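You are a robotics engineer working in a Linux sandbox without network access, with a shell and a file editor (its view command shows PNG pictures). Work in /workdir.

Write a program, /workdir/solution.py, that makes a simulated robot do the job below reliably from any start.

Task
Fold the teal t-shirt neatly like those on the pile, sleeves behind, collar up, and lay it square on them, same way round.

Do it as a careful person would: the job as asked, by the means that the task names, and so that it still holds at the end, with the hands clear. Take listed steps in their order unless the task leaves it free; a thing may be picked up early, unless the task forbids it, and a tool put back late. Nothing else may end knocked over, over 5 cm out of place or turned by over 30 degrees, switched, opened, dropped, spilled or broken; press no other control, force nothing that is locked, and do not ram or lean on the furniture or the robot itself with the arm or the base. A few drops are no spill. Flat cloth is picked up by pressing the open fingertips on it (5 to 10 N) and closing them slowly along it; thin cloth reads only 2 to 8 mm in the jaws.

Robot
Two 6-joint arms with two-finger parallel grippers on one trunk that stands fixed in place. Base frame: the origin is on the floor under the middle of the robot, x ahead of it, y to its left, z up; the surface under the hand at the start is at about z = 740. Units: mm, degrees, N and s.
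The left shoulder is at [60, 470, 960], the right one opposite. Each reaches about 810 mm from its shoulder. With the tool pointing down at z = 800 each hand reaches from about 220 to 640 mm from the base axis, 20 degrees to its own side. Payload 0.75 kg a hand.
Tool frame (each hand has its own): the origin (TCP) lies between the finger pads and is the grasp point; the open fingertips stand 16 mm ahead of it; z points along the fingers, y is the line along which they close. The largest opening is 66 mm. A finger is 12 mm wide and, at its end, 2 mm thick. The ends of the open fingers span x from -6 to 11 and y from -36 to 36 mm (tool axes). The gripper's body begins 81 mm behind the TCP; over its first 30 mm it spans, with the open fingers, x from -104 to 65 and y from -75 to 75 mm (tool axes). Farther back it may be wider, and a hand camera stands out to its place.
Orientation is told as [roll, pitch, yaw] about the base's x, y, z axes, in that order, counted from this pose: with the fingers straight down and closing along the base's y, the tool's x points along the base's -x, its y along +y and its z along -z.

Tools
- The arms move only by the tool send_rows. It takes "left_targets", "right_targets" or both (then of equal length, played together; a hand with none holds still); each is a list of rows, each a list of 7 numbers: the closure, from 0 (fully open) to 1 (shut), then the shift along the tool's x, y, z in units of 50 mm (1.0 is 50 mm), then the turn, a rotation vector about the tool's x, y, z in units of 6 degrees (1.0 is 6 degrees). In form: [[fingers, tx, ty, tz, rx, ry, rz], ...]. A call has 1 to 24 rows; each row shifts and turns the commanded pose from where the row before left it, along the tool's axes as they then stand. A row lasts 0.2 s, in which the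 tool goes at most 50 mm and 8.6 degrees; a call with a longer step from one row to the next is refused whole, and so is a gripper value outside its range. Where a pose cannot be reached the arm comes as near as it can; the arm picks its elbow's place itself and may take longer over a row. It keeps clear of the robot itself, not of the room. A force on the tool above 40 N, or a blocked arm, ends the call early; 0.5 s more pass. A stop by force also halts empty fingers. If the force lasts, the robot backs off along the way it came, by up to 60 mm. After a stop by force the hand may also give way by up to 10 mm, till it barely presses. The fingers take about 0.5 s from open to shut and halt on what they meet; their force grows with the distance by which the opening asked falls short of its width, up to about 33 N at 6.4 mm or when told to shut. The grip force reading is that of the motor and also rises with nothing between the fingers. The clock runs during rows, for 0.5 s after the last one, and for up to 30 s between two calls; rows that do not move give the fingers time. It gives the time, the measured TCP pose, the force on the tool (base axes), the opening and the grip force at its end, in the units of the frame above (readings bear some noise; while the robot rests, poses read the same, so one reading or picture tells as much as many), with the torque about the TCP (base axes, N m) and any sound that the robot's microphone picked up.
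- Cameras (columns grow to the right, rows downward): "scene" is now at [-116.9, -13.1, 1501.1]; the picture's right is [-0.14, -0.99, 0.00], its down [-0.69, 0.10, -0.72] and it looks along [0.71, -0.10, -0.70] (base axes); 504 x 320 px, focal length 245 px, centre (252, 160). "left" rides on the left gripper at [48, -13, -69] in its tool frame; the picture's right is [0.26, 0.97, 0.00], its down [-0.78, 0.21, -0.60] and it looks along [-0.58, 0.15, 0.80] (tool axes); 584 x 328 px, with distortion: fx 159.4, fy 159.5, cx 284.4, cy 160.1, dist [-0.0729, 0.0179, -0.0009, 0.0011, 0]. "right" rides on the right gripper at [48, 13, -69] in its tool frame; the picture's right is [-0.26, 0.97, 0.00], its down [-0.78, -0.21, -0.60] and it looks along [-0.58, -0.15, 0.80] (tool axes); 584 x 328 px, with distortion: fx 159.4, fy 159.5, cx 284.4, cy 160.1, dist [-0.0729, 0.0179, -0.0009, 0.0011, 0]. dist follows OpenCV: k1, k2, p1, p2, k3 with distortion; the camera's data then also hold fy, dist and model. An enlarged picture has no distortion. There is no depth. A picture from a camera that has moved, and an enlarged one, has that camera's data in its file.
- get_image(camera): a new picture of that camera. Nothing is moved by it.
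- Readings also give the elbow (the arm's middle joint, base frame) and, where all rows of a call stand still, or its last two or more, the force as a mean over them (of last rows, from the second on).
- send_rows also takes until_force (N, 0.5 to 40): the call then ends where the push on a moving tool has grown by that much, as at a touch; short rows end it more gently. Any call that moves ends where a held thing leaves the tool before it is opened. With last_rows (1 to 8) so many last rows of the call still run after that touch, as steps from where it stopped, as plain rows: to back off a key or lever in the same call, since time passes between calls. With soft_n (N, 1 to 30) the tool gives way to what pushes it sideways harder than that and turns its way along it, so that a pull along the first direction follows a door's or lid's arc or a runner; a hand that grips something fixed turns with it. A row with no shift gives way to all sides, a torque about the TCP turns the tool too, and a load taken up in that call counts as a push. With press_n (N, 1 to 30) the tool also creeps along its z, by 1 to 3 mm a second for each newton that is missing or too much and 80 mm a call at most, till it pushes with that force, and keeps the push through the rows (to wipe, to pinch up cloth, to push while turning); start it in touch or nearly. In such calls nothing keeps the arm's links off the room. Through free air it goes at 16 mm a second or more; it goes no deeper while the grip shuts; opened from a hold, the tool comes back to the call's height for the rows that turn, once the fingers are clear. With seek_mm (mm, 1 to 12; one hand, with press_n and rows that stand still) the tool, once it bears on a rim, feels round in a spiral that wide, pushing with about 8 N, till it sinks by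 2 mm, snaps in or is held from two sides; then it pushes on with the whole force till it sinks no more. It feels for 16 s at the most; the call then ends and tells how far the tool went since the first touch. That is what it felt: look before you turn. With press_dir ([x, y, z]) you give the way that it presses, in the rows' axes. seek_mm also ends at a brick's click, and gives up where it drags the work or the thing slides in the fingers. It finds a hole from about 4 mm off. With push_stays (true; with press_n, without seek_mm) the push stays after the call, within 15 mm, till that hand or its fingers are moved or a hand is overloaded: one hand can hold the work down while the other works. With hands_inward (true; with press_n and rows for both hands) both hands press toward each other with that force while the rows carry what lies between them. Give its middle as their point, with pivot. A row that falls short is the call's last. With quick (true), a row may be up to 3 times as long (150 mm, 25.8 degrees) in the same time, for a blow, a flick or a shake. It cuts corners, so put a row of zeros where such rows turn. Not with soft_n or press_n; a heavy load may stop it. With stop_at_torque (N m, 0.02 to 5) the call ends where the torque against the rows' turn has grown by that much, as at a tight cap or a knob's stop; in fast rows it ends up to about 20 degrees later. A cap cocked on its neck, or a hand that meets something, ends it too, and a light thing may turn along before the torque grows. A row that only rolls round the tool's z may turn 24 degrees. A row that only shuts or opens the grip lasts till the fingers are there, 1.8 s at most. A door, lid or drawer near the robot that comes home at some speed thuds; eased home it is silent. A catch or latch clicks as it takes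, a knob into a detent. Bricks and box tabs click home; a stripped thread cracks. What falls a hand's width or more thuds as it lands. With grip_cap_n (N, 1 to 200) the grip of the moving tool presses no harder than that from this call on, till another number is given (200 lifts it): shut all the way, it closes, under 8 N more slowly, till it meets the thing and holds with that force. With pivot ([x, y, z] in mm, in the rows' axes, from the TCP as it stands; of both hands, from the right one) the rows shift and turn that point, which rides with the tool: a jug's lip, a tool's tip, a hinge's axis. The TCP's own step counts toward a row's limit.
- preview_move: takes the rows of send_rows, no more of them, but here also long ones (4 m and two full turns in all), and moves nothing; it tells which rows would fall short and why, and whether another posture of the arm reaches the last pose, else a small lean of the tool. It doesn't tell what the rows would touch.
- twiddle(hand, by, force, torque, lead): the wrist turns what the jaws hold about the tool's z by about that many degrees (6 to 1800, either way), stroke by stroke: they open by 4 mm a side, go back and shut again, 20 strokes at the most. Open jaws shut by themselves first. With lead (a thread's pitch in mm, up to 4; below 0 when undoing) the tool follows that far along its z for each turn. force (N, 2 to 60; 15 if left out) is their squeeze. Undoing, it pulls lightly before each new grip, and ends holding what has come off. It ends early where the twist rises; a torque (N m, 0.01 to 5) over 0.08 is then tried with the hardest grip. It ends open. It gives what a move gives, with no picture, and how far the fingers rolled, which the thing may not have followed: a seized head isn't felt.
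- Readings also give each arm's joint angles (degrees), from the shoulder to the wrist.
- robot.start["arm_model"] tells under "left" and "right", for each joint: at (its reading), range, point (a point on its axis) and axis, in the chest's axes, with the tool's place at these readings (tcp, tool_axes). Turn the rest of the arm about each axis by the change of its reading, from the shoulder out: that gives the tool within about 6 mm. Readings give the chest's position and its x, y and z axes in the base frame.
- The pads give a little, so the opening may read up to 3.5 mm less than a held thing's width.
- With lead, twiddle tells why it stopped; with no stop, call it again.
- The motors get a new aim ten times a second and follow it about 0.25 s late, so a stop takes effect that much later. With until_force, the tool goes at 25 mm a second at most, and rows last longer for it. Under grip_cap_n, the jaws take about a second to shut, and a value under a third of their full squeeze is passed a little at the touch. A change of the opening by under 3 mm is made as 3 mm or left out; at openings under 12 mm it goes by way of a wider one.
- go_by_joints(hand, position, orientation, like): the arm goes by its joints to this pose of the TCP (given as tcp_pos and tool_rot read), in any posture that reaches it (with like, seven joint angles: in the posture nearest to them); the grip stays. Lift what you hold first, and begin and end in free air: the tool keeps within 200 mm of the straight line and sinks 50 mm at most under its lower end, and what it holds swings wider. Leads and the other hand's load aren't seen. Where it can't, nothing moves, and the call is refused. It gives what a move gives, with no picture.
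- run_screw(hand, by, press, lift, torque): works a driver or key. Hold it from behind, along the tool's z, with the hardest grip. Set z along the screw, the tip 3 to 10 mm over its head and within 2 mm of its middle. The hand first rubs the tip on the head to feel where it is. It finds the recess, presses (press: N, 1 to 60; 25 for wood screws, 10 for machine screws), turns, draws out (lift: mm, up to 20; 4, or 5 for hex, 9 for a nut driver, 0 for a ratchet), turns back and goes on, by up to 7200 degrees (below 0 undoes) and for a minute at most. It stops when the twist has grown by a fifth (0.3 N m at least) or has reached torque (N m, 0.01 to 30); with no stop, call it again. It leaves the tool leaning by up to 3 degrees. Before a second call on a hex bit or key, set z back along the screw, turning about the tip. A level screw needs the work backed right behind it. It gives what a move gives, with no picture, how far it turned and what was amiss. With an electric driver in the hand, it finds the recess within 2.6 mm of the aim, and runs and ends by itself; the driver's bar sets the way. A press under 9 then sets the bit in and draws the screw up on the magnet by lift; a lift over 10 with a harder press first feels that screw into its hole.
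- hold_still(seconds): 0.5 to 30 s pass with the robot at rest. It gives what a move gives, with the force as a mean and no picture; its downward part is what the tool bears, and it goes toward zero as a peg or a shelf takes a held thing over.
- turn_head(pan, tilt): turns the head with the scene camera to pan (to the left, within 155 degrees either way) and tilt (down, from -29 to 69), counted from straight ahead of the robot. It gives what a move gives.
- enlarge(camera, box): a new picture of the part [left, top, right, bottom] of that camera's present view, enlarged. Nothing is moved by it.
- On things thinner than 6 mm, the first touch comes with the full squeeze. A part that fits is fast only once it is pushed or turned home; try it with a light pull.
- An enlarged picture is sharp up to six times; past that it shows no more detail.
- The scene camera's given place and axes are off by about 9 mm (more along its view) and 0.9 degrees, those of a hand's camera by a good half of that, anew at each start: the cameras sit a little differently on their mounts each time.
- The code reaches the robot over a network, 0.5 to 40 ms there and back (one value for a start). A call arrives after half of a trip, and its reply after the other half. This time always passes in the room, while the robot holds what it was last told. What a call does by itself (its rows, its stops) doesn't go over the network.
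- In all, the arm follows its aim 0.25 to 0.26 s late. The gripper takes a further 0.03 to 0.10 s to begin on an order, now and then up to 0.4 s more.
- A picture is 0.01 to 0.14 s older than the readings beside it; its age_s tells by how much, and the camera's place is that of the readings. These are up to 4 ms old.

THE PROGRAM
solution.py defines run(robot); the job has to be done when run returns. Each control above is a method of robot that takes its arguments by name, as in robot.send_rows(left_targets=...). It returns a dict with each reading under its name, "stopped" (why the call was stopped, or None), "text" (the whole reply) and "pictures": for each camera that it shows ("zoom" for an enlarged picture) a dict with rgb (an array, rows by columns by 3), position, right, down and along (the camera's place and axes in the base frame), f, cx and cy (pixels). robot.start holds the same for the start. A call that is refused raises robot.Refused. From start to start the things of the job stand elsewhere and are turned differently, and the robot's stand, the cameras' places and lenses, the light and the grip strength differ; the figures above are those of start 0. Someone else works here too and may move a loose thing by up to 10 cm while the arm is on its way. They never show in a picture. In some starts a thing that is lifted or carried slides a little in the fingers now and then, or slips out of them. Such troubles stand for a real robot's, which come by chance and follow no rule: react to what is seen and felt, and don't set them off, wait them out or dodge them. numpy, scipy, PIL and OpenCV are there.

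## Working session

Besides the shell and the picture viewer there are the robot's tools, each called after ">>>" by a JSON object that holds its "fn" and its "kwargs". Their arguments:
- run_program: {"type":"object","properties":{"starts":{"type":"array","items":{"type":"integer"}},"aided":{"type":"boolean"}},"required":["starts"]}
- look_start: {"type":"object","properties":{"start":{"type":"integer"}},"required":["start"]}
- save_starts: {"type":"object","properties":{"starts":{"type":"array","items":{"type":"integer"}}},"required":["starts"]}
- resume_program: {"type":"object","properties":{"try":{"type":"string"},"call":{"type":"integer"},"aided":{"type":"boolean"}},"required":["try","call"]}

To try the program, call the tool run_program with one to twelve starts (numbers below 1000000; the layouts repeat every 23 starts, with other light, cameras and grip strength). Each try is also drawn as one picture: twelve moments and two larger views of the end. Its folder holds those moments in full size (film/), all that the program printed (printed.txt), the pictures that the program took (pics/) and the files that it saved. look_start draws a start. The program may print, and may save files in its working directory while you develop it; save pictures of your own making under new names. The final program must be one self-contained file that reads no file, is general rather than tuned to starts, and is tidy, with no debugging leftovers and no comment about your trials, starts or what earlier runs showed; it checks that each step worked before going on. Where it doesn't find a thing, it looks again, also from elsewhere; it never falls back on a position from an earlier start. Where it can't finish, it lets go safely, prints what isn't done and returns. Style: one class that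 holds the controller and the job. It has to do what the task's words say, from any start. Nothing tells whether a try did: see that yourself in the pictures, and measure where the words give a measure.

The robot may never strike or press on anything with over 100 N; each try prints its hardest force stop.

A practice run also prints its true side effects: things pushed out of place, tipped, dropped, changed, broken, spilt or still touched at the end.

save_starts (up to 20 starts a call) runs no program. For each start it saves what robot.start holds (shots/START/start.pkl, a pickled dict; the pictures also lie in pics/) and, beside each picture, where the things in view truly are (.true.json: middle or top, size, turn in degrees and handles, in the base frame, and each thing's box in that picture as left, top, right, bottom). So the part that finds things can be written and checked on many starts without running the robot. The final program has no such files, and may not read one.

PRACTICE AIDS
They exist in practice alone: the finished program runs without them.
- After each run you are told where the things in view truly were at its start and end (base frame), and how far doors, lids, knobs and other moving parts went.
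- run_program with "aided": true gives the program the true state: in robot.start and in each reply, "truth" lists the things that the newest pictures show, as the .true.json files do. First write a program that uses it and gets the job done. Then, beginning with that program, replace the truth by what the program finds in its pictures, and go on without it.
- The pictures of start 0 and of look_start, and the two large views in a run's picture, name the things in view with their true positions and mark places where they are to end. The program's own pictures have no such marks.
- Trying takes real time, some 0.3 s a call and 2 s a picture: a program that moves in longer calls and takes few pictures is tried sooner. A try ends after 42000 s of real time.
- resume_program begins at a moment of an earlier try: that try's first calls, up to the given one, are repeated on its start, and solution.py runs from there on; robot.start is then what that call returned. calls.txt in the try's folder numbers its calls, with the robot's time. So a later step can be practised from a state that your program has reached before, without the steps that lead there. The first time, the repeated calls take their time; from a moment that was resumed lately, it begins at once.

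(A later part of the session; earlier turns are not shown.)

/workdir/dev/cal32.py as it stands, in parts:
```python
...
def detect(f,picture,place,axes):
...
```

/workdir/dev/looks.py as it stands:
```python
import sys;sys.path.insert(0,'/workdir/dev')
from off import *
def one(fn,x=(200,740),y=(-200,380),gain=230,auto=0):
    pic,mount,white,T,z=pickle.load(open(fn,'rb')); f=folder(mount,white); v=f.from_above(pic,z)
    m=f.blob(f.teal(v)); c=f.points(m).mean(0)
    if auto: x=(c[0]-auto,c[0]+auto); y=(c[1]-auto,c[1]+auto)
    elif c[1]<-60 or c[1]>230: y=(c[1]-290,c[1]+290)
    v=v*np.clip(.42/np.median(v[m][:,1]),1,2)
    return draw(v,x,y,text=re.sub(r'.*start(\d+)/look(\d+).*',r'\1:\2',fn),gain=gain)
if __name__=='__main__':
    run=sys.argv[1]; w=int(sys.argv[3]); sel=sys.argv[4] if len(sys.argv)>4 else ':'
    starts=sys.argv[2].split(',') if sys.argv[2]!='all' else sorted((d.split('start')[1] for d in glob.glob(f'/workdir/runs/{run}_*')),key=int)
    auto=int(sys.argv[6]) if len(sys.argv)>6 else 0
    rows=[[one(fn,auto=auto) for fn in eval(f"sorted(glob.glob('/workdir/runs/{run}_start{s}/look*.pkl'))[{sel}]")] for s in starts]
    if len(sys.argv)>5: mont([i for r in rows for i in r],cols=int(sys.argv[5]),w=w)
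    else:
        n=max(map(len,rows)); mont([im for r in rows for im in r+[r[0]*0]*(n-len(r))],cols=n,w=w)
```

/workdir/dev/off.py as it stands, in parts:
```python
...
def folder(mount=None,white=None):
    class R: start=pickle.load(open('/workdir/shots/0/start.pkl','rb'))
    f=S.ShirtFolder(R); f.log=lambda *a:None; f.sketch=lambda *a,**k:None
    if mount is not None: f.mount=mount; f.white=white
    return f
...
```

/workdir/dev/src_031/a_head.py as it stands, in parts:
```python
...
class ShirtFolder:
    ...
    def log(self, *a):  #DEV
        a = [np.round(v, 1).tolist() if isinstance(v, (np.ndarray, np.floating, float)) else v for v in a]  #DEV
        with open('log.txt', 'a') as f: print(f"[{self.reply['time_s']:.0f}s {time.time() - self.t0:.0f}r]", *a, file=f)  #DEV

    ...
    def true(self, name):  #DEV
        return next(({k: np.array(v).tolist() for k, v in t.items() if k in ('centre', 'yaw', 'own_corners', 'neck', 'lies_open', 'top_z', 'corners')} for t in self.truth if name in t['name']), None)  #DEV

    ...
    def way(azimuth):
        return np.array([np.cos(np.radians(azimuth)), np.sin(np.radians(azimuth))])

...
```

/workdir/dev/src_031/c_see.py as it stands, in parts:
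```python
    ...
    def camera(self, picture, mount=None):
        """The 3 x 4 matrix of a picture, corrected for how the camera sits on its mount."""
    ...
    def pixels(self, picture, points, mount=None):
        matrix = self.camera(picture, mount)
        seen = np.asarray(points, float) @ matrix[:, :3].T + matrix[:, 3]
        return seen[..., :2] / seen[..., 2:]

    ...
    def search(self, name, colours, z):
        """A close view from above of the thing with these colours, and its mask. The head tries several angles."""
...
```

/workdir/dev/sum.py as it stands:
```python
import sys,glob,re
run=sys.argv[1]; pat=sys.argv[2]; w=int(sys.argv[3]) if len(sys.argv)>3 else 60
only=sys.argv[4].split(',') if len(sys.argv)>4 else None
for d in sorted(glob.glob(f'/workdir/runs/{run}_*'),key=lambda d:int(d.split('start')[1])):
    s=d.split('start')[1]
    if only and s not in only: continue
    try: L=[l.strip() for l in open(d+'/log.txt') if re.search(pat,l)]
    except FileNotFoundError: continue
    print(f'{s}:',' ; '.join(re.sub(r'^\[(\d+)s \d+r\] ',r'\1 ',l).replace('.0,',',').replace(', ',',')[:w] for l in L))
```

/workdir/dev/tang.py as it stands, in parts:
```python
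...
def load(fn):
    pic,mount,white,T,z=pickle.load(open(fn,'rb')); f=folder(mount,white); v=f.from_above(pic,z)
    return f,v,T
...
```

View /workdir/pics/a.png

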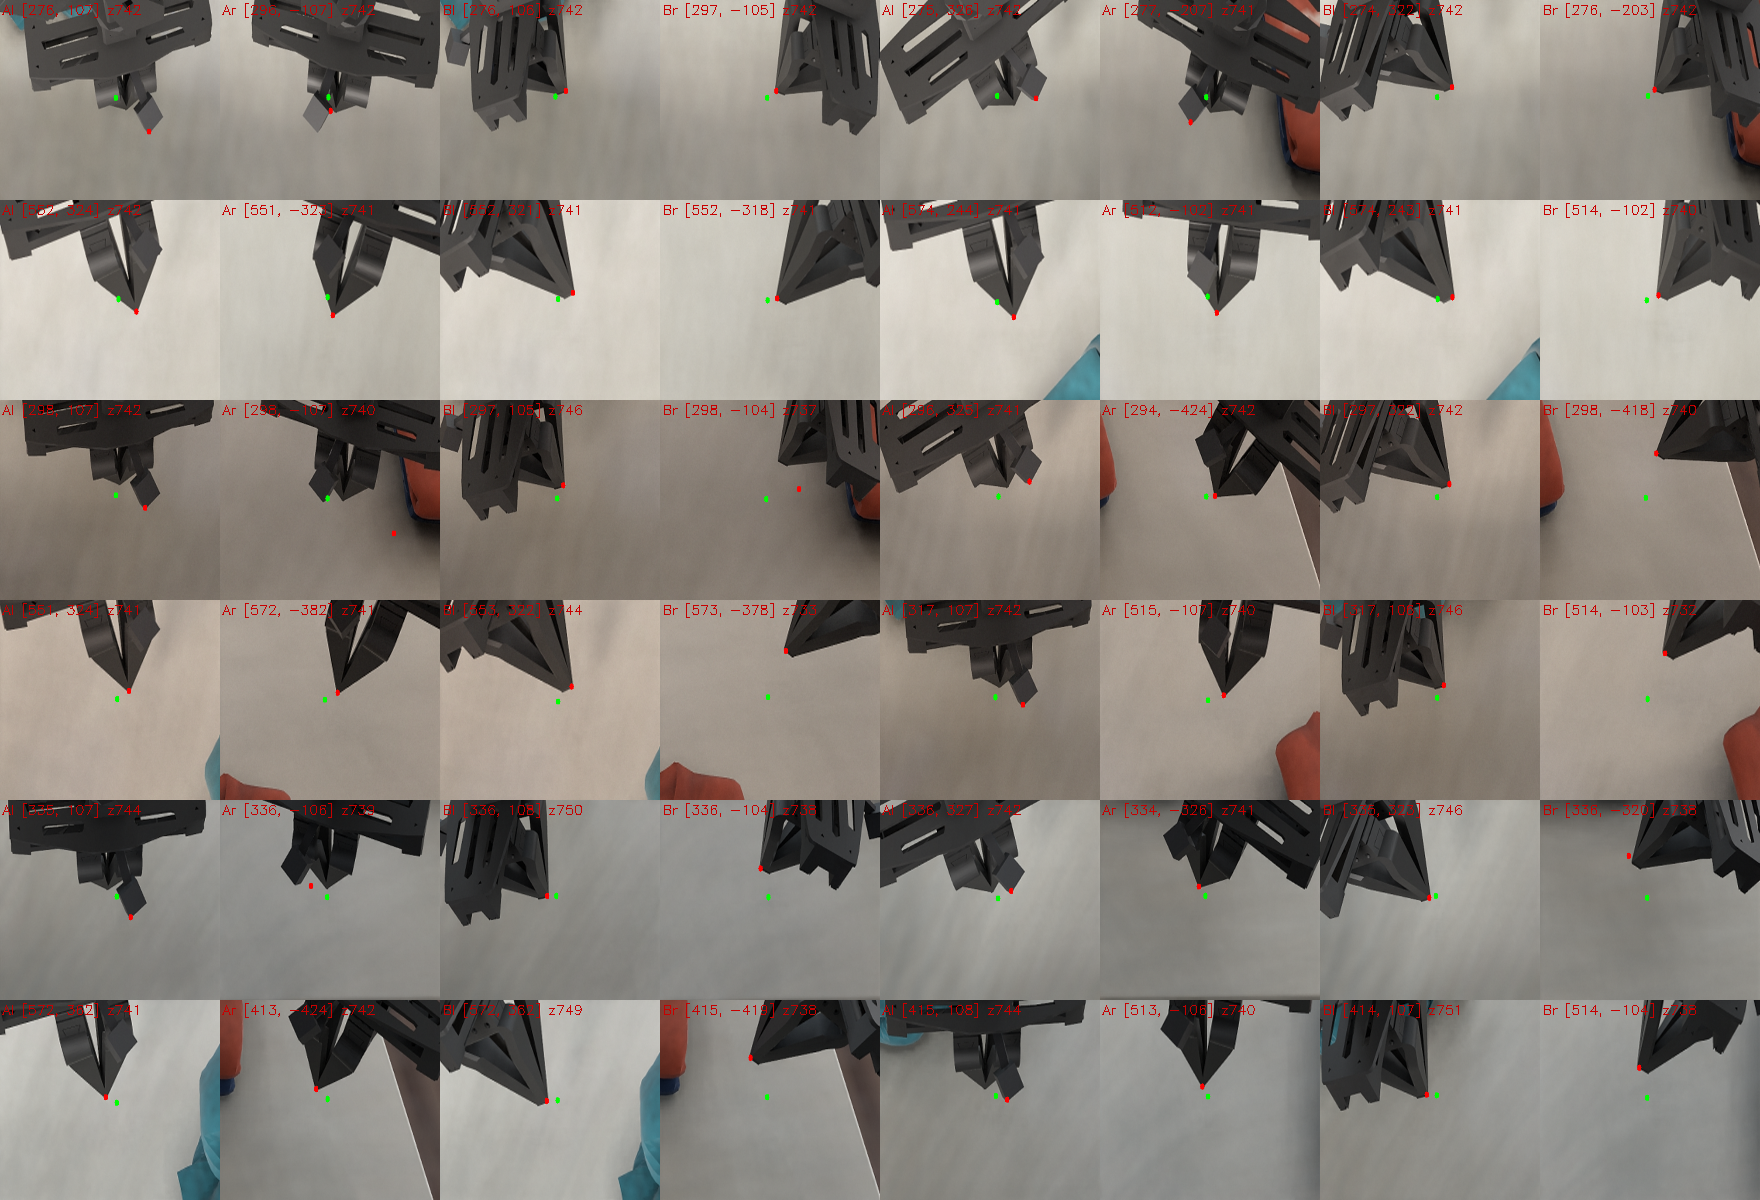

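```bash
cd /workdir && cat runs/032_start9/pics/013_zoom.json; cat shots/9/pics/000_scene.true.json | head -c 1500; echo; cat shots/9/pics/000_scene.json; ls shots
```

```text
{"position": [-121.7, -0.1, 1492.4], "right": [-0.0016, -1.0, 0.0], "down": [-0.7655, 0.0013, -0.6434], "along": [0.6434, -0.0011, -0.7655], "f": 2078.4, "cx": 540.9, "cy": -195.6, "age_s": 0.024}{"time_s": 0.0, "things": [{"name": "teal crew t-shirt", "centre": [484.0, 153.0, 768.0], "corners": [[483.0, 252.0, 778.0], [389.0, 226.0, 753.0], [474.0, 41.0, 751.0], [603.0, 110.0, 747.0]], "top_z": 813.0, "own_corners": [[420.0, 167.0, 742.0], [452.0, 82.0, 742.0], [485.0, 56.0, 741.0], [436.0, 233.0, 741.0]], "lies_open": 0.2, "neck": [585.0, 137.0, 742.0], "box": [267, 156, 324, 196]}, {"name": "folded red crew t-shirt", "centre": [391.0, -245.0, 771.0], "size": [189.0, 229.0, 21.0], "yaw": -83.0, "tilt": 0, "foot_top_z": [761.0, 782.0], "box": [374, 203, 439, 276]}, {"name": "folded blue crew t-shirt", "centre": [404.0, -248.0, 750.0], "size": [189.0, 229.0, 21.0], "yaw": -86.0, "tilt": 0, "foot_top_z": [738.0, 762.0], "box": [374, 227, 434, 278]}]}
{"position": [-127.3, 39.3, 1497.5], "right": [0.4421, -0.897, 0.0], "down": [-0.6516, -0.3211, -0.6873], "along": [0.6165, 0.3038, -0.7264], "f": 233.8, "cx": 252.0, "cy": 160.0, "age_s": 0.027}0
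1
10
11
12
13
14
15
16
17
18
19
2
3
4
5
6
7
8
9
```

```bash
cd /workdir && python3 dev/bias.py 030 031 | cut -c1-220; cat dev/sdat.py
```

```text
030 0a  cam neck    0 hem   -2 fitend -291 | read-aim [0, 1] z [742, 742] | read from neck [-207, -203] | hem over neck  -14  -40 end -84  [0.0, 0.4, 0.1, -2.9, 2.1, -5.7] 
031 0a  cam neck   -0 hem   -6 fitend -291 | read-aim [0, 1] z [742, 742] | read from neck [-212, -201] | hem over neck  -29  -27 end -89  [0.0, 0.4, 0.1, -3.1, 2.7, -3.9] 
030 1a  cam neck    6 hem   -5 fitend -290 | read-aim [0, 1] z [742, 744] | read from neck [-206, -194] | hem over neck  -22  -50 end -88  [0.5, -1.5, 0.1, 1.3, 2.8, -0.1] 
031 1a  cam neck    4 hem   -6 fitend -293 | read-aim [0, 1] z [742, 743] | read from neck [-206, -199] | hem over neck  -35  -56 end -95  [0.5, -1.5, 0.2, 1.4, 2.9, 0.1] 
030 3a  cam neck   15 hem    9 fitend -300 | read-aim [0, 3] z [743, 742] | read from neck [-189, -190] | hem over neck   36    4 end -94  [0.3, 0.3, -1.0, 0.4, 1.4, 1.7] 
031 3a  cam neck   15 hem   -1 fitend -302 | read-aim [0, 1] z [743, 742] | read from neck [-193, -189] | hem over neck   20   13 end -93  [0.3, 0.3, -1.0, 0.4, 1.3, 2.2] 
030 4a  cam neck   11 hem    4 fitend -294 | read-aim [2, 2] z [743, 741] | read from neck [-194, -193] | hem over neck   -2   -5 end -81  [0.6, -0.8, -0.5, 5.1, 2.9, -3.7] 
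031 4a  cam neck    9 hem   -0 fitend -295 | read-aim [1, 2] z [743, 741] | read from neck [-197, -194] | hem over neck  -10  -11 end -84  [0.5, -0.8, -0.4, 4.9, 3.0, -4.0] 
030 5a  cam neck   -3 hem   -3 fitend -289 | read-aim [0, 2] z [741, 742] | read from neck [-213, -204] | hem over neck  -40  -46 end -92  [-0.3, -0.2, -0.5, 2.2, -1.1, 1.6] 
031 5a  cam neck   -3 hem   -7 fitend -292 | read-aim [0, 2] z [741, 742] | read from neck [-214, -203] | hem over neck  -40  -15 end -83  [-0.3, -0.2, -0.5, 2.2, -1.3, 1.5] 
030 6a  cam neck    6 hem   -1 fitend -297 | read-aim [0, 1] z [742, 741] | read from neck [-202, -198] | hem over neck   -8  -24 end -85  [-0.0, 0.1, -0.9, 0.3, 2.7, 15.4] 
031 6a  cam neck    7 hem   -2 fitend -294 | read-aim [0, 2] z [743, 741] | read from neck [-198, -198] | hem over neck   -5  -20 end -85  [0.1, 0.1, -1.0, 0.7, 1.5, 14.8] 
030 8a  cam neck   -2 hem   -6 fitend -291 | read-aim [0, 2] z [743, 742] | read from neck [-212, -204] | hem over neck  -29  -25 end -89  [-0.3, 0.5, -0.3, 0.3, 0.2, 2.4] 
031 8a  cam neck   -2 hem   -8 fitend -298 | read-aim [0, 1] z [743, 742] | read from neck [-212, -204] | hem over neck  -29  -29 end -90  [-0.2, 0.4, -0.3, 0.3, 0.1, 2.6] 
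030 9a  cam neck   -6 hem   -6 fitend -288 | read-aim [1, 1] z [743, 740] | read from neck [-206, -216] | hem over neck  -33  -73 end -94  [0.8, 0.6, -1.6, -0.8, 4.8, -0.2] 
031 10a cam neck   12 hem   -2 fitend -277 | read-aim [1, 4] z [744, 740] | read from neck [-192, -191] | hem over neck  -29  -23 end -85  [0.4, -0.3, -1.8, 6.5, 2.9, -1.4] 
031 13a cam neck    5 hem   -2 fitend -291 | read-aim [1, 2] z [743, 742] | read from neck [-203, -196] | hem over neck  -11  -28 end -82  [0.6, -0.2, -0.4, 1.5, 4.7, -14.7] 
030 15a cam neck   11 hem   -1 fitend -298 | read-aim [0, 0] z [742, 742] | read from neck [-192, -197] | hem over neck    1   -3 end -82  [0.2, -0.5, 0.3, 1.9, 0.8, 1.7] 
031 15a cam neck   12 hem   -1 fitend -300 | read-aim [0, 0] z [742, 742] | read from neck [-194, -194] | hem over neck  -10  -14 end -86  [0.3, -0.5, 0.3, 2.1, 0.6, 1.6] 
030 16a cam neck   11 hem    7 fitend -296 | read-aim [0, 0] z [742, 743] | read from neck [-195, -194] | hem over neck    7    3 end -82  [-0.2, 0.8, 0.4, -2.0, -0.3, 2.6] 
031 16a cam neck   13 hem    3 fitend -296 | read-aim [1, 0] z [742, 743] | read from neck [-195, -190] | hem over neck   22   -6 end -91  [-0.1, 0.8, 0.4, -1.9, -0.4, 2.2] 
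import sys;sys.path.insert(0,'/workdir/dev')
from decide import *
import looks as LK
def events(run):
  for d in sorted(glob.glob(f'/workdir/runs/{run}_*'),key=lambda d:int(re.search(r'start(\d+)',d)[1])):
    L=open(d+'/log.txt').read().split('\n'); k=0
    for i,l in enumerate(L):
        if '] hanging' not in l: continue
        a=[j for j in range(i) if '] look' in L[j]][-1]; b=[j for j in range(i,len(L)) if '] look' in L[j]][0]
        t=float(re.match(r'\[(\d+)s',l)[1]); C=[float(c.split()[1]) for c in open(d+'/calls.txt') if 'enlarge' in c]; Z=sorted(glob.glob(d+'/pics/*zoom.png'))
        z=[j for j in range(len(C)) if abs(C[j]-t)<1.6]
        yield types.SimpleNamespace(tag=d.split('start')[1]+'abcd'[k],d=d,L=L[a:b+3],before=f"{d}/look{int(L[a].split()[3]):02d}.pkl",after=f"{d}/look{int(L[b].split()[3]):02d}.pkl",hang=Z[z[0]] if z and z[0]<len(Z) else None,variant=[l for l in L if 'variant' in l][0][-1] if any('variant' in l for l in L) else '')
        k+=1
def state(l): return [(np.array(ast.literal_eval(m[0])),np.array(ast.literal_eval(m[1])),np.array(ast.literal_eval(m[2])),float(m[3])) for m in re.findall(r'[lr] (\[[-\d, ]+\]) err (\[[-\d, ]+\]) F (\[[-\d, ]+\]) w (\S+)',l)]
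if __name__=='__main__':
  for e in events(sys.argv[1]):
    i=[k for k,l in enumerate(e.L) if '] hanging' in l][0]; half=float(e.L[i].split()[3]); C=[state(l) for l in e.L if '] carried' in l]; n=len([l for l in e.L[:i] if '] carried' in l])
    sp=lambda c:round(np.linalg.norm((c[0][0]-c[1][0])[:2])-2*half)
    E=state([l for l in e.L if '] eased' in l][0]); P=state([l for l in e.L if '] pressed' in l][-1])
    pile=re.search(r'pile (\[.*?\] \S+)',e.L[i+1])[1]
    pin=[l for l in e.L if '] pinch ' in l][0].split('pinch')[1].replace('.0,',',')
    print(e.tag,'v'+e.variant,round(half),'gap',sp(P),sp(E),[sp(c) for c in C[:n]],[sp(c) for c in C[n:]],'w',E[0][3],E[1][3],'>',C[-1][0][3],C[-1][1][3],'dz',[int(c[0][0][2]-c[1][0][2]) for c in C[n:]],pile)
```

```bash
cd /workdir && cat > dev/cal32b.py <<'E'
from cal32 import *
def ground(f,pic,px,z,mount):
    M=f.camera(pic,mount); H=np.c_[M[:,0],M[:,1],M[:,2]*z+M[:,3]]; q=np.linalg.solve(H,[*px,1]); return q[:2]/q[2]
def tr(l): return [ast.literal_eval(m) for m in re.findall(r"\{[^}]*\}",l)]
marks={}
for s in (0,1,3,4,5,6,8,9,10,13,15,16):
    data,white=pickle.load(open(f'/workdir/runs/032_start{s}/sights.pkl','rb')); f=folder(np.zeros(6),white)
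    run='030' if s==9 else '031'
    d=f'/workdir/runs/{run}_start{s}'; L=open(d+'/log.txt').read().split('\n')
    obs=[]
    for j,l in enumerate(L):
        if '] look' in l and tr(l) and tr(l)[0].get('lies_open',0)>.9 and '] fit' in L[j+2]:
            pic,mount,_,T,z=pickle.load(open(f"{d}/look{int(l.split()[3]):02d}.pkl",'rb'))
            p=np.array(ast.literal_eval(re.search(r'fit (\[.*?\])',L[j+2])[1])); A=f.way(p[2])
            if float(L[j+2].split('mean')[1].split()[0])>5: continue
            oc=np.array(T['own_corners'])[:,:2]
            obs=[(pic,f.pixels(pic,[*(p[:2]+131*A),744],mount),744,np.array(T['neck'][:2])),(pic,f.pixels(pic,[*(p[:2]+p[3]*A),744],mount),744,oc[:2].mean(0))]
    l=[l for l in L if '] pile' in l][0]; mount=np.array(ast.literal_eval(re.search(r'mount (\[.*?\])',[l for l in L if '] mount' in l][0])[1]))
    pile=np.array(ast.literal_eval(re.search(r'pile (\[.*?\])',l)[1])); T=[t for t in __import__('json').load(open(f'/workdir/shots/{s}/pics/000_scene.true.json'))['things'] if 'red' in t['name']] if os.path.exists(f'/workdir/shots/{s}') else []
    pic=data[0]['picture']
    if T: obs.append((pic,f.pixels(pic,[*pile,773],mount),773,np.array(T[0]['centre'][:2])))
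    for d_ in data:
        d_['e'],d_['seen'],d_['sc']=detect(f,d_['picture'],d_['place'],d_['axes'])
    marks[s]=(f,data,obs,mount)
def fitm(f,ds,zc,sig=3):
    def mis(m):
        return np.concatenate([(f.pixels(d['picture'],d['place']-[0,0,zc*(d['touch'][0][2]-741.3)],m)-d['seen'])/d['sc']/sig for d in ds]+[m[:3]/.7,m[3:]/6])
    return least_squares(mis,np.zeros(6),loss='soft_l1').x
V={'old':None,'none':0,'B':(lambda d:d['kind']=='B',0),'Bz':(lambda d:d['kind']=='B',1),'Afar':(lambda d:d['kind']=='A' and d['place'][0]>480,0),'Afarz':(lambda d:d['kind']=='A' and d['place'][0]>480,1),
 'Afar+Bz':(lambda d:d['kind']=='B' or d['place'][0]>480,1)}
for name,v in V.items():
    E=[]
    for s,(f,data,obs,old) in marks.items():
        m=old if v is None else np.zeros(6) if v==0 else fitm(f,[d for d in data if d['seen'] is not None and v[0](d)],v[1])
        e=[ground(f,pic,px,z,m)-t for pic,px,z,t in obs]
        if len(e)==3: E.append(np.concatenate(e))
        if '-v' in sys.argv: print('  ',s,np.round(np.concatenate(e)).astype(int))
    E=np.array(E); print(name.ljust(8),'mean',E.mean(0).round(1),'sd',E.std(0).round(1),len(E))
E
cd dev && python3 cal32b.py
```

```text
old      mean [ 6.7  5.2 -2.9 -1.  -0.7 -0.1] sd [5.6 5.1 3.1 3.2 5.  2.8] 9
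none     mean [15.4  9.   2.3  0.8  7.9  0.3] sd [11.5 14.8  8.2 12.9  9.2 12.2] 9
B        mean [ 7.5  5.4 -2.9 -0.9 -0.2 -0.7] sd [5.3 5.2 2.8 3.3 5.4 2.3] 9
Bz       mean [ 4.5  5.3 -4.2 -1.4 -1.4  0. ] sd [3.1 5.3 2.1 3.6 3.7 1.6] 9
Afar     mean [16.8  7.4  1.2 -0.5  7.8 -3.3] sd [1.9 5.  2.7 3.7 1.6 2.5] 9
Afarz    mean [16.9  7.4  1.2 -0.4  7.9 -3.4] sd [1.7 5.  2.6 3.7 1.6 2.5] 9
Afar+Bz  mean [ 8.8  6.1 -3.3 -1.1  1.  -1.3] sd [2.4 5.  1.9 3.6 3.3 1.8] 9
```

```bash
cd /workdir/dev && cat >> cal32b.py <<'E'
print()
for cx,cz in ((11,0),(8,0),(6,0)):
  for xmin in (400,480):
    E=[]
    for s,(f,data,obs,old) in marks.items():
        ds=[dict(d,place=d['place']+cx*d['axes'][:,0]+cz*d['axes'][:,2]) for d in data if d['seen'] is not None and d['kind']=='A' and d['place'][0]>xmin]
        m=fitm(f,ds,0)
        e=[ground(f,pic,px,z,m)-t for pic,px,z,t in obs]
        if len(e)==3: E.append(np.concatenate(e))
        if cx==11 and xmin==400: print('  ',s,np.round(np.concatenate(e)).astype(int),m.round(1),[(d['place'][:2].round().astype(int).tolist(),((f.pixels(d['picture'],d['place'],m)-d['seen'])/d['sc']).round().astype(int).tolist()) for d in ds])
    E=np.array(E); print(cx,xmin,'mean',E.mean(0).round(1),'sd',E.std(0).round(1),len(E))
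E
python3 cal32b.py | tail -19
```

```text
   0 [ 4 15 -2 -1  0  2] [ 0.   0.4  0.2 -1.6  0.2 -3.1] [([542, 319], [-1, 0]), ([541, -318], [1, -1]), ([564, 241], [0, 0]), ([501, -101], [0, 0])]
   1 [ 4  7 -5  3 -1 -1] [ 0.5 -1.4 -0.7  2.9  1.9  1.2] [([542, 318], [1, -1]), ([541, -318], [0, 1]), ([544, 144], [0, 0]), ([504, -103], [0, 1])]
   3 [  1   6 -12  -4  -2   0] [ 0.8  0.2  0.5 -1.5  2.3 -0.5] [([543, 320], [1, 1]), ([561, -396], [0, 0]), ([504, 104], [-22, 1]), ([503, -105], [2, -2])]
   4 [-1  3 -5 -4 -6  3] [ 0.8 -0.9  0.2  2.8  2.7 -0. ] [([542, 317], [0, 0]), ([565, -183], [0, -1]), ([504, 101], [1, 1]), ([503, -105], [0, 0])]
   5 [-2  2] [-0.5 -0.2  0.1  0.3 -1.8 -2. ] [([541, 320], [0, 0]), ([541, -318], [0, 0]), ([503, 143], [-3, 0]), ([506, -105], [2, -1])]
   6 [ 4 -1 -8 -1  1 -5] [ 0.3  0.1 -0.5 -0.7  0.6  3.9] [([443, 184], [0, -1]), ([540, 318], [3, 0]), ([562, -261], [-2, 1]), ([502, 105], [-1, 0]), ([504, -101], [1, 0])]
   8 [ 4 13 -4 -1 -1  2] [-0.4  0.5  0.1 -2.1 -1.6  1.5] [([543, 319], [1, 0]), ([543, -280], [0, 0]), ([543, 181], [-1, -1]), ([505, -106], [0, 0])]
   9 [1 1] [ 0.6  0.4  0.1 -2.5  1.9  5.1] [([542, 319], [2, 0]), ([562, -376], [0, 0]), ([504, -105], [-3, 0])]
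   10 [-4  6] [ 0.7 -0.4 -0.4 -1.6  1.   2.1] [([562, 357], [5, 1]), ([404, -417], [1, 0]), ([404, 106], [-12, -3]), ([502, -104], [-1, 2])]
   13 [ 3 10 -3  0 -3  4] [  0.8  -0.1  -0.2   1.1   2.9 -14.5] [([541, 320], [-2, 0]), ([562, -240], [2, 0]), ([562, 203], [-2, 0]), ([503, -104], [2, 1])]
   15 [ 4  6 -5  6 -1  1] [ 0.5 -0.5  0.3  1.6  1.7  3.4] [([543, 319], [1, 0]), ([543, -396], [-1, -1]), ([503, 103], [1, 0]), ([503, -103], [-1, 1])]
   16 [ 0  2 -6 -7 -1 -1] [ 0.3  0.8  0.3 -2.1  1.1  2.4] [([542, 320], [0, 0]), ([563, -318], [-1, -1]), ([522, 124], [1, 1]), ([501, -103], [-1, 0])]
11 400 mean [ 2.6  6.7 -5.7 -1.  -1.6  0.5] sd [1.9 4.9 2.7 3.7 1.7 2.6] 9
11 480 mean [ 2.6  6.7 -5.7 -1.  -1.5  0.5] sd [1.8 4.9 2.8 3.7 1.7 2.6] 9
8 400 mean [ 6.5  6.9 -3.8 -0.8  1.  -0.5] sd [1.9 4.9 2.7 3.7 1.6 2.5] 9
8 480 mean [ 6.4  6.9 -3.8 -0.9  1.  -0.5] sd [1.8 4.9 2.7 3.7 1.6 2.6] 9
6 400 mean [ 9.1  7.  -2.5 -0.7  2.7 -1.2] sd [1.9 4.9 2.7 3.7 1.5 2.5] 9
6 480 mean [ 9.   7.  -2.6 -0.8  2.7 -1.2] sd [1.8 4.9 2.7 3.7 1.6 2.6] 9
```

```bash
cd /workdir && cat dev/tests.py dev/neat.py dev/decide.py; python3 dev/sum.py 031 'test|faults' 250 0,3 | head -40
```

```text
import sys;sys.path.insert(0,'/workdir/dev')
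from sdat import *
def aligned(fn,pile,n=300):
    pic,mount,white,T,z=pickle.load(open(fn,'rb')); f=folder(mount,white); v=f.from_above(pic,z); m=f.teal(v); F=f.frame(pile[1])
    M=np.array([[-F[1,1],-F[0,1],0],[-F[1,0],-F[0,0],0]]); c=(pile[0]-S.MAP_ORIGIN)[::-1]; M[:,2]=c-M[:,:2]@[n/2,n/2]
    v=v*np.clip(.5/np.median(v[m][:,1]),1,3); im=cv2.warpAffine(np.clip(v*230,0,255).astype(np.uint8)[:,:,::-1],M,(n,n),flags=cv2.WARP_INVERSE_MAP|cv2.INTER_LINEAR)
    cv2.rectangle(im,(n//2-94,n//2-114),(n//2+94,n//2+114),(0,255,255),1); return im
def tests(run,s):
    d=f'/workdir/runs/{run}_start{s}'; name=None
    for l in open(d+'/log.txt'):
        m=re.search(r'\] pile (\[.*?\]) (\S+)',l)
        if m: pile=(np.array(ast.literal_eval(m[1])),float(m[2]))
        if '] test ' in l: name=l.split()[3]
        if '] look ' in l and name: yield name,f"{d}/look{int(l.split()[3]):02d}.pkl",pile; name='free' if name!='free' and '] packet' not in l and LAST==name else None
LAST=sys.argv[3] if len(sys.argv)>3 else ''
if __name__=='__main__':
    rows=[]
    for s in sys.argv[2].split(','):
        row=[]
        for name,fn,pile in tests(sys.argv[1],s):
            im=aligned(fn,pile,320); cv2.putText(im,f'{s} {name}',(3,24),0,.9,(0,0,255),2); row.append(im)
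        rows.append(row)
    n=max(map(len,rows)); mont([im for r in rows for im in r+[r[0]*0]*(n-len(r))],cols=n,w=min(260,1980//n))
import sys;sys.path.insert(0,'/workdir/dev')
from off import *
import ast
def shirt_of(fn):
    pic,mount,white,T,z=pickle.load(open(fn,'rb')); f=folder(mount,white)
    f.photograph=lambda *a,**k:pic; f.overview=pic; f.turn_head=lambda *a,**k:None
    cwd=os.getcwd(); os.chdir('/tmp'); sh=f.look(z); os.chdir(cwd); return f,sh,T
def packets(run):
    for d in sorted(glob.glob(f'/workdir/runs/{run}_*'),key=lambda d:int(re.search(r'start(\d+)',d)[1])):
        L=open(d+'/log.txt').read().split('\n'); last=None
        for i,l in enumerate(L):
            m=re.search(r'\] pile (\[.*?\]) (\S+)',l)
            if m: last=(np.array(ast.literal_eval(m[1])),float(m[2]))
            if '] packet' in l and last is not None:
                n=int([k for k in L[:i] if '] look' in k][-1].split('look ')[1].split()[0]); yield d,f'{d}/look{n:02d}.pkl',last; last=None
if __name__=='__main__':
  ims=[]
  for run in sys.argv[1:]:
    for d,fn,pile in packets(run):
        f,sh,T=shirt_of(fn); mid,az,size=f.rectangle(sh.points); az=pile[1]+f.wrap(az-pile[1],90); F=f.frame(az)
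        loc=(sh.points-mid)@F.T; pr=(sh.printed-mid)@F.T; size=np.ptp(loc,axis=0)
        out=[]
        for ax,sg in ((0,1),(0,-1),(1,1),(1,-1)):
            b=np.round(loc[:,1-ax]/4).astype(int); prof=np.array([(sg*loc[b==k,ax]).max() for k in range(int(-size[1-ax]*.4/4),int(size[1-ax]*.4/4)+1)])
            out.append((sg*loc[:,ax]).max()-np.median(prof))
        g=np.log(cv2.GaussianBlur(sh.view[...,2],(0,0),2)+1e-3); band=np.abs(g-cv2.GaussianBlur(g,(0,0),6))
        pm=np.zeros(S.MAP_SHAPE,np.uint8); idx=(sh.printed-S.MAP_ORIGIN).astype(int); pm[idx[:,0],idx[:,1]]=1
        inner=(sh.distance<-16)&(cv2.dilate(pm,f.disc(14))==0)
        txt=f"{d[-11:].replace('_start',':').lstrip('/')} {size.round().astype(int)} fill {len(loc)/size.prod():.2f} out {np.round(out).astype(int)} print {len(pr)} {pr.mean(0).round()} ext {(np.percentile(pr,99,0)-np.percentile(pr,1,0)).round()} wr {band[inner].mean()*100:.1f} {(band[inner]>.05).mean():.2f}"
        print(txt)
        M=np.array([[-F[1,1],-F[0,1],0],[-F[1,0],-F[0,0],0]]); c=(mid-S.MAP_ORIGIN)[::-1]; M[:,2]=c-M[:,:2]@[150,150]
        v=sh.view*np.clip(.5/np.median(sh.view[sh.mask][:,1]),1,3); im=cv2.warpAffine(np.clip(v*230,0,255).astype(np.uint8)[:,:,::-1],M,(300,300),flags=cv2.WARP_INVERSE_MAP|cv2.INTER_LINEAR)
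        q=pile[0]+np.array([[1,1],[1,-1],[-1,-1],[-1,1]])*[114.5,94.5]@f.frame(pile[1]); q=150-((q-mid)@F.T)[:,::-1]
        cv2.polylines(im,[q.round().astype(int)],True,(0,255,255),1); cv2.putText(im,txt.split(' ')[0],(3,14),0,.5,(0,0,255),1); ims.append(im)
  mont(ims,cols=min(5,len(ims)),w=330)
import sys;sys.path.insert(0,'/workdir/dev')
from neat import *
import tang,time
def shirt_of(fn):
    pic,mount,white,T,z=pickle.load(open(fn,'rb')); f=folder(mount,white)
    f.photograph=lambda *a,**k:pic; f.overview=pic; f.turn_head=lambda *a,**k:None
    cwd=os.getcwd(); os.chdir('/tmp'); sh=f.look(z); os.chdir(cwd); return f,sh,T,z
def looks(run,starts=None):
  for d in sorted(glob.glob(f'/workdir/runs/{run}_*'),key=lambda d:int(re.search(r'start(\d+)',d)[1])):
    s=int(re.search(r'start(\d+)',d)[1])
    if starts and s not in starts: continue
    ends=[];pile=None
    for l in open(d+'/log.txt'):
        m=re.search(r'\] pile (\[.*?\]) (\S+)',l)
        if m: pile=(np.array(ast.literal_eval(m[1])),float(m[2]))
        if '] carried' in l: ends=[np.array(ast.literal_eval(m)[:2],float) for m in re.findall(r'[lr] (\[[-\d, ]+\]) err',l)]
        m=re.search(r'\] look (\d+)',l)
        if m: yield s,f'{d}/look{int(m[1]):02d}.pkl',pile,ends; ends=[]
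if __name__=='__main__':
  ims=[]; last=None
  for s,fn,pile,ends in looks(sys.argv[1],[int(v) for v in sys.argv[2].split(',')] if len(sys.argv)>2 else None):
    f,sh,T,z=shirt_of(fn); f.pile=pile; f.ends=ends
    if z>770: continue
    t=time.time(); halved,flat=f.fit(sh,S.CREASE),f.fit(sh,S.HEM); poses=f.side_grasp(sh,halved); kind='S'
    if not poses: poses=f.crease_grasp(sh,flat); kind='X'
    if not poses:
        for pair,kind in f.pairs(sh,flat):
            poses=f.grasp(sh,pair,kind)
            if poses: break
        else: kind='pull'
    if s!=last: print(f'\n{s}:',end=' '); last=s
    print(kind+('' if time.time()-t<3 else f'({time.time()-t:.0f}s)'),end=', ')
    if len(sys.argv)>2:
        def extra(im,px):
            for h,(p,a) in (poses or {}).items(): cv2.line(im,px(p[:2]-23*a[:2,1]),px(p[:2]+23*a[:2,1]),(0,255,0) if h=='left' else (0,255,255),4)
        im=tang.show(fn,extra); cv2.putText(im,kind,(4,50),0,.9,(0,0,255),2); ims.append(im)
  if ims: mont(ims,cols=6,w=280)
0: 140 test comb ; 156 faults [232.3,200.5] edges [-28.6,-5.8] [-7.1,-5.2] fill 82.2 out 10.3 wr 19.0 print 4477 [-19.3,17.5] ['its edges are off those of the pile','it is not square'] ; 158 test plain ; 165 faults [229,188.0] edges [-27.3,4.3] [-13.8,-6.6] fill 80.5 out 11.5 wr 20.5 print 4549 [-15.8,12.4] ['its edges are off those of the pile','it is not square'] ; 167 test deep ; 177 faults [250.9,172.0] edges [-32.3,9.5] [-8.1,-6.1] fill 80.2 out 22.4 wr 22.0 print 4422 [-14.5,5.6] ['its edges are off those of the pile','it is not square','a part sticks out'] ; 179 test drag ; 187 faults [260.5,172.4] edges [-33.1,10.0] [-2.4,-5.7] fill 79.4 out 24.3 wr 23.0 print 4667 [-15.9,6.0] ['its size is not that of the pile','its edges are off those of the pile','it is not square','a part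 sticks out','it is wrinkled'] ; 189 test comb170 ; 198 faults [250.3,166.1] edges [-34.1,14.4] [-11.2,-7.0] fill 80.7 out 26.1 wr 24.100000381469727 print 4521 [-11.2,2.8] ['its edges are off those of the pile','it is not square','a part sticks out','it is wrinkled'] ; 200 test comb2 ; 209 faults [236.1,200.0] edges [-37.6,-8.0] [-16.5,-6.3] fill 81.9 out 10.0 wr 16.299999237060547 print 4719 [-14.3,18.0] ['its edges are off those of the pile','it is not square'] ; 218 faults [237.9,208.0] edges [-38,-8.0] [-15.2,8.9] fill 84.3 out 11.0 wr 13.5 print 4536 [-13.7,15.4] ['its edges are off those of the pile']
3: 153 test comb ; 170 faults [220.4,183.2] edges [6,-5.5] [-1,-12.5] fill 72.1 out 81.2 wr 22.399999618530273 print 1400 [-6.3,-1.4] ['it is not square','a part sticks out','its front is not in the middle on top'] ; 172 test plain ; 178 faults [210.2,167.6] edges [23,6.5] [4,-13.5] fill 68.7 out 59.1 wr 37.5 print 1272 [0.7,-16.4] ['its edges are off those of the pile','it is not square','a part sticks out','it is wrinkled','its front is not in the middle on top'] ; 181 test deep ; 191 faults [227.9,173.6] edges [2,1.5] [1,-12.5] fill 67.6 out 85.0 wr 32.5 print 1595 [-0.8,-6.6] ['it is not square','a part sticks out','it is wrinkled','its front is not in the middle on top'] ; 194 test drag ; 202 faults [223,166.0] edges [12,10.5] [6,-12.5] fill 66.4 out 76.5 wr 31.200000762939453 print 1346 [-4.5,-12.6] ['it is not square','a part sticks out','it is wrinkled','its front is not in the middle on top'] ; 204 test comb170 ; 212 faults [228,164.0] edges [4,10.5] [3,-14.5] fill 66.0 out 85.0 wr 31.700000762939453 print 1321 [-2.9,-11.7] ['its size is not that of the pile','it is not square','a part sticks out','it is wrinkled','its front is not in the middle on top'] ; 215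 test comb2 ; 224 faults [228,172.0] edges [5,2.5] [4,-14.5] fill 67.7 out 80.0 wr 28.299999237060547 print 1401 [-3.8,-7.3] ['it is not square','a part sticks out','it is wrinkled','its front is not in the middle on top'] ; 233 faults [233,186.0] edges [5,1.5] [9,-1.5] fill 84.9 out 7.0 wr 19.600000381469727 print 3827 [-33.5,-5.9] []
```

```bash
cd /workdir && python3 dev/tests.py 031 0,1,3,4,5,6 comb2 && cp pics/a.png pics/b.png && python3 dev/tests.py 031 8,10,13,15,16 comb2
```

```text
(no output)
```

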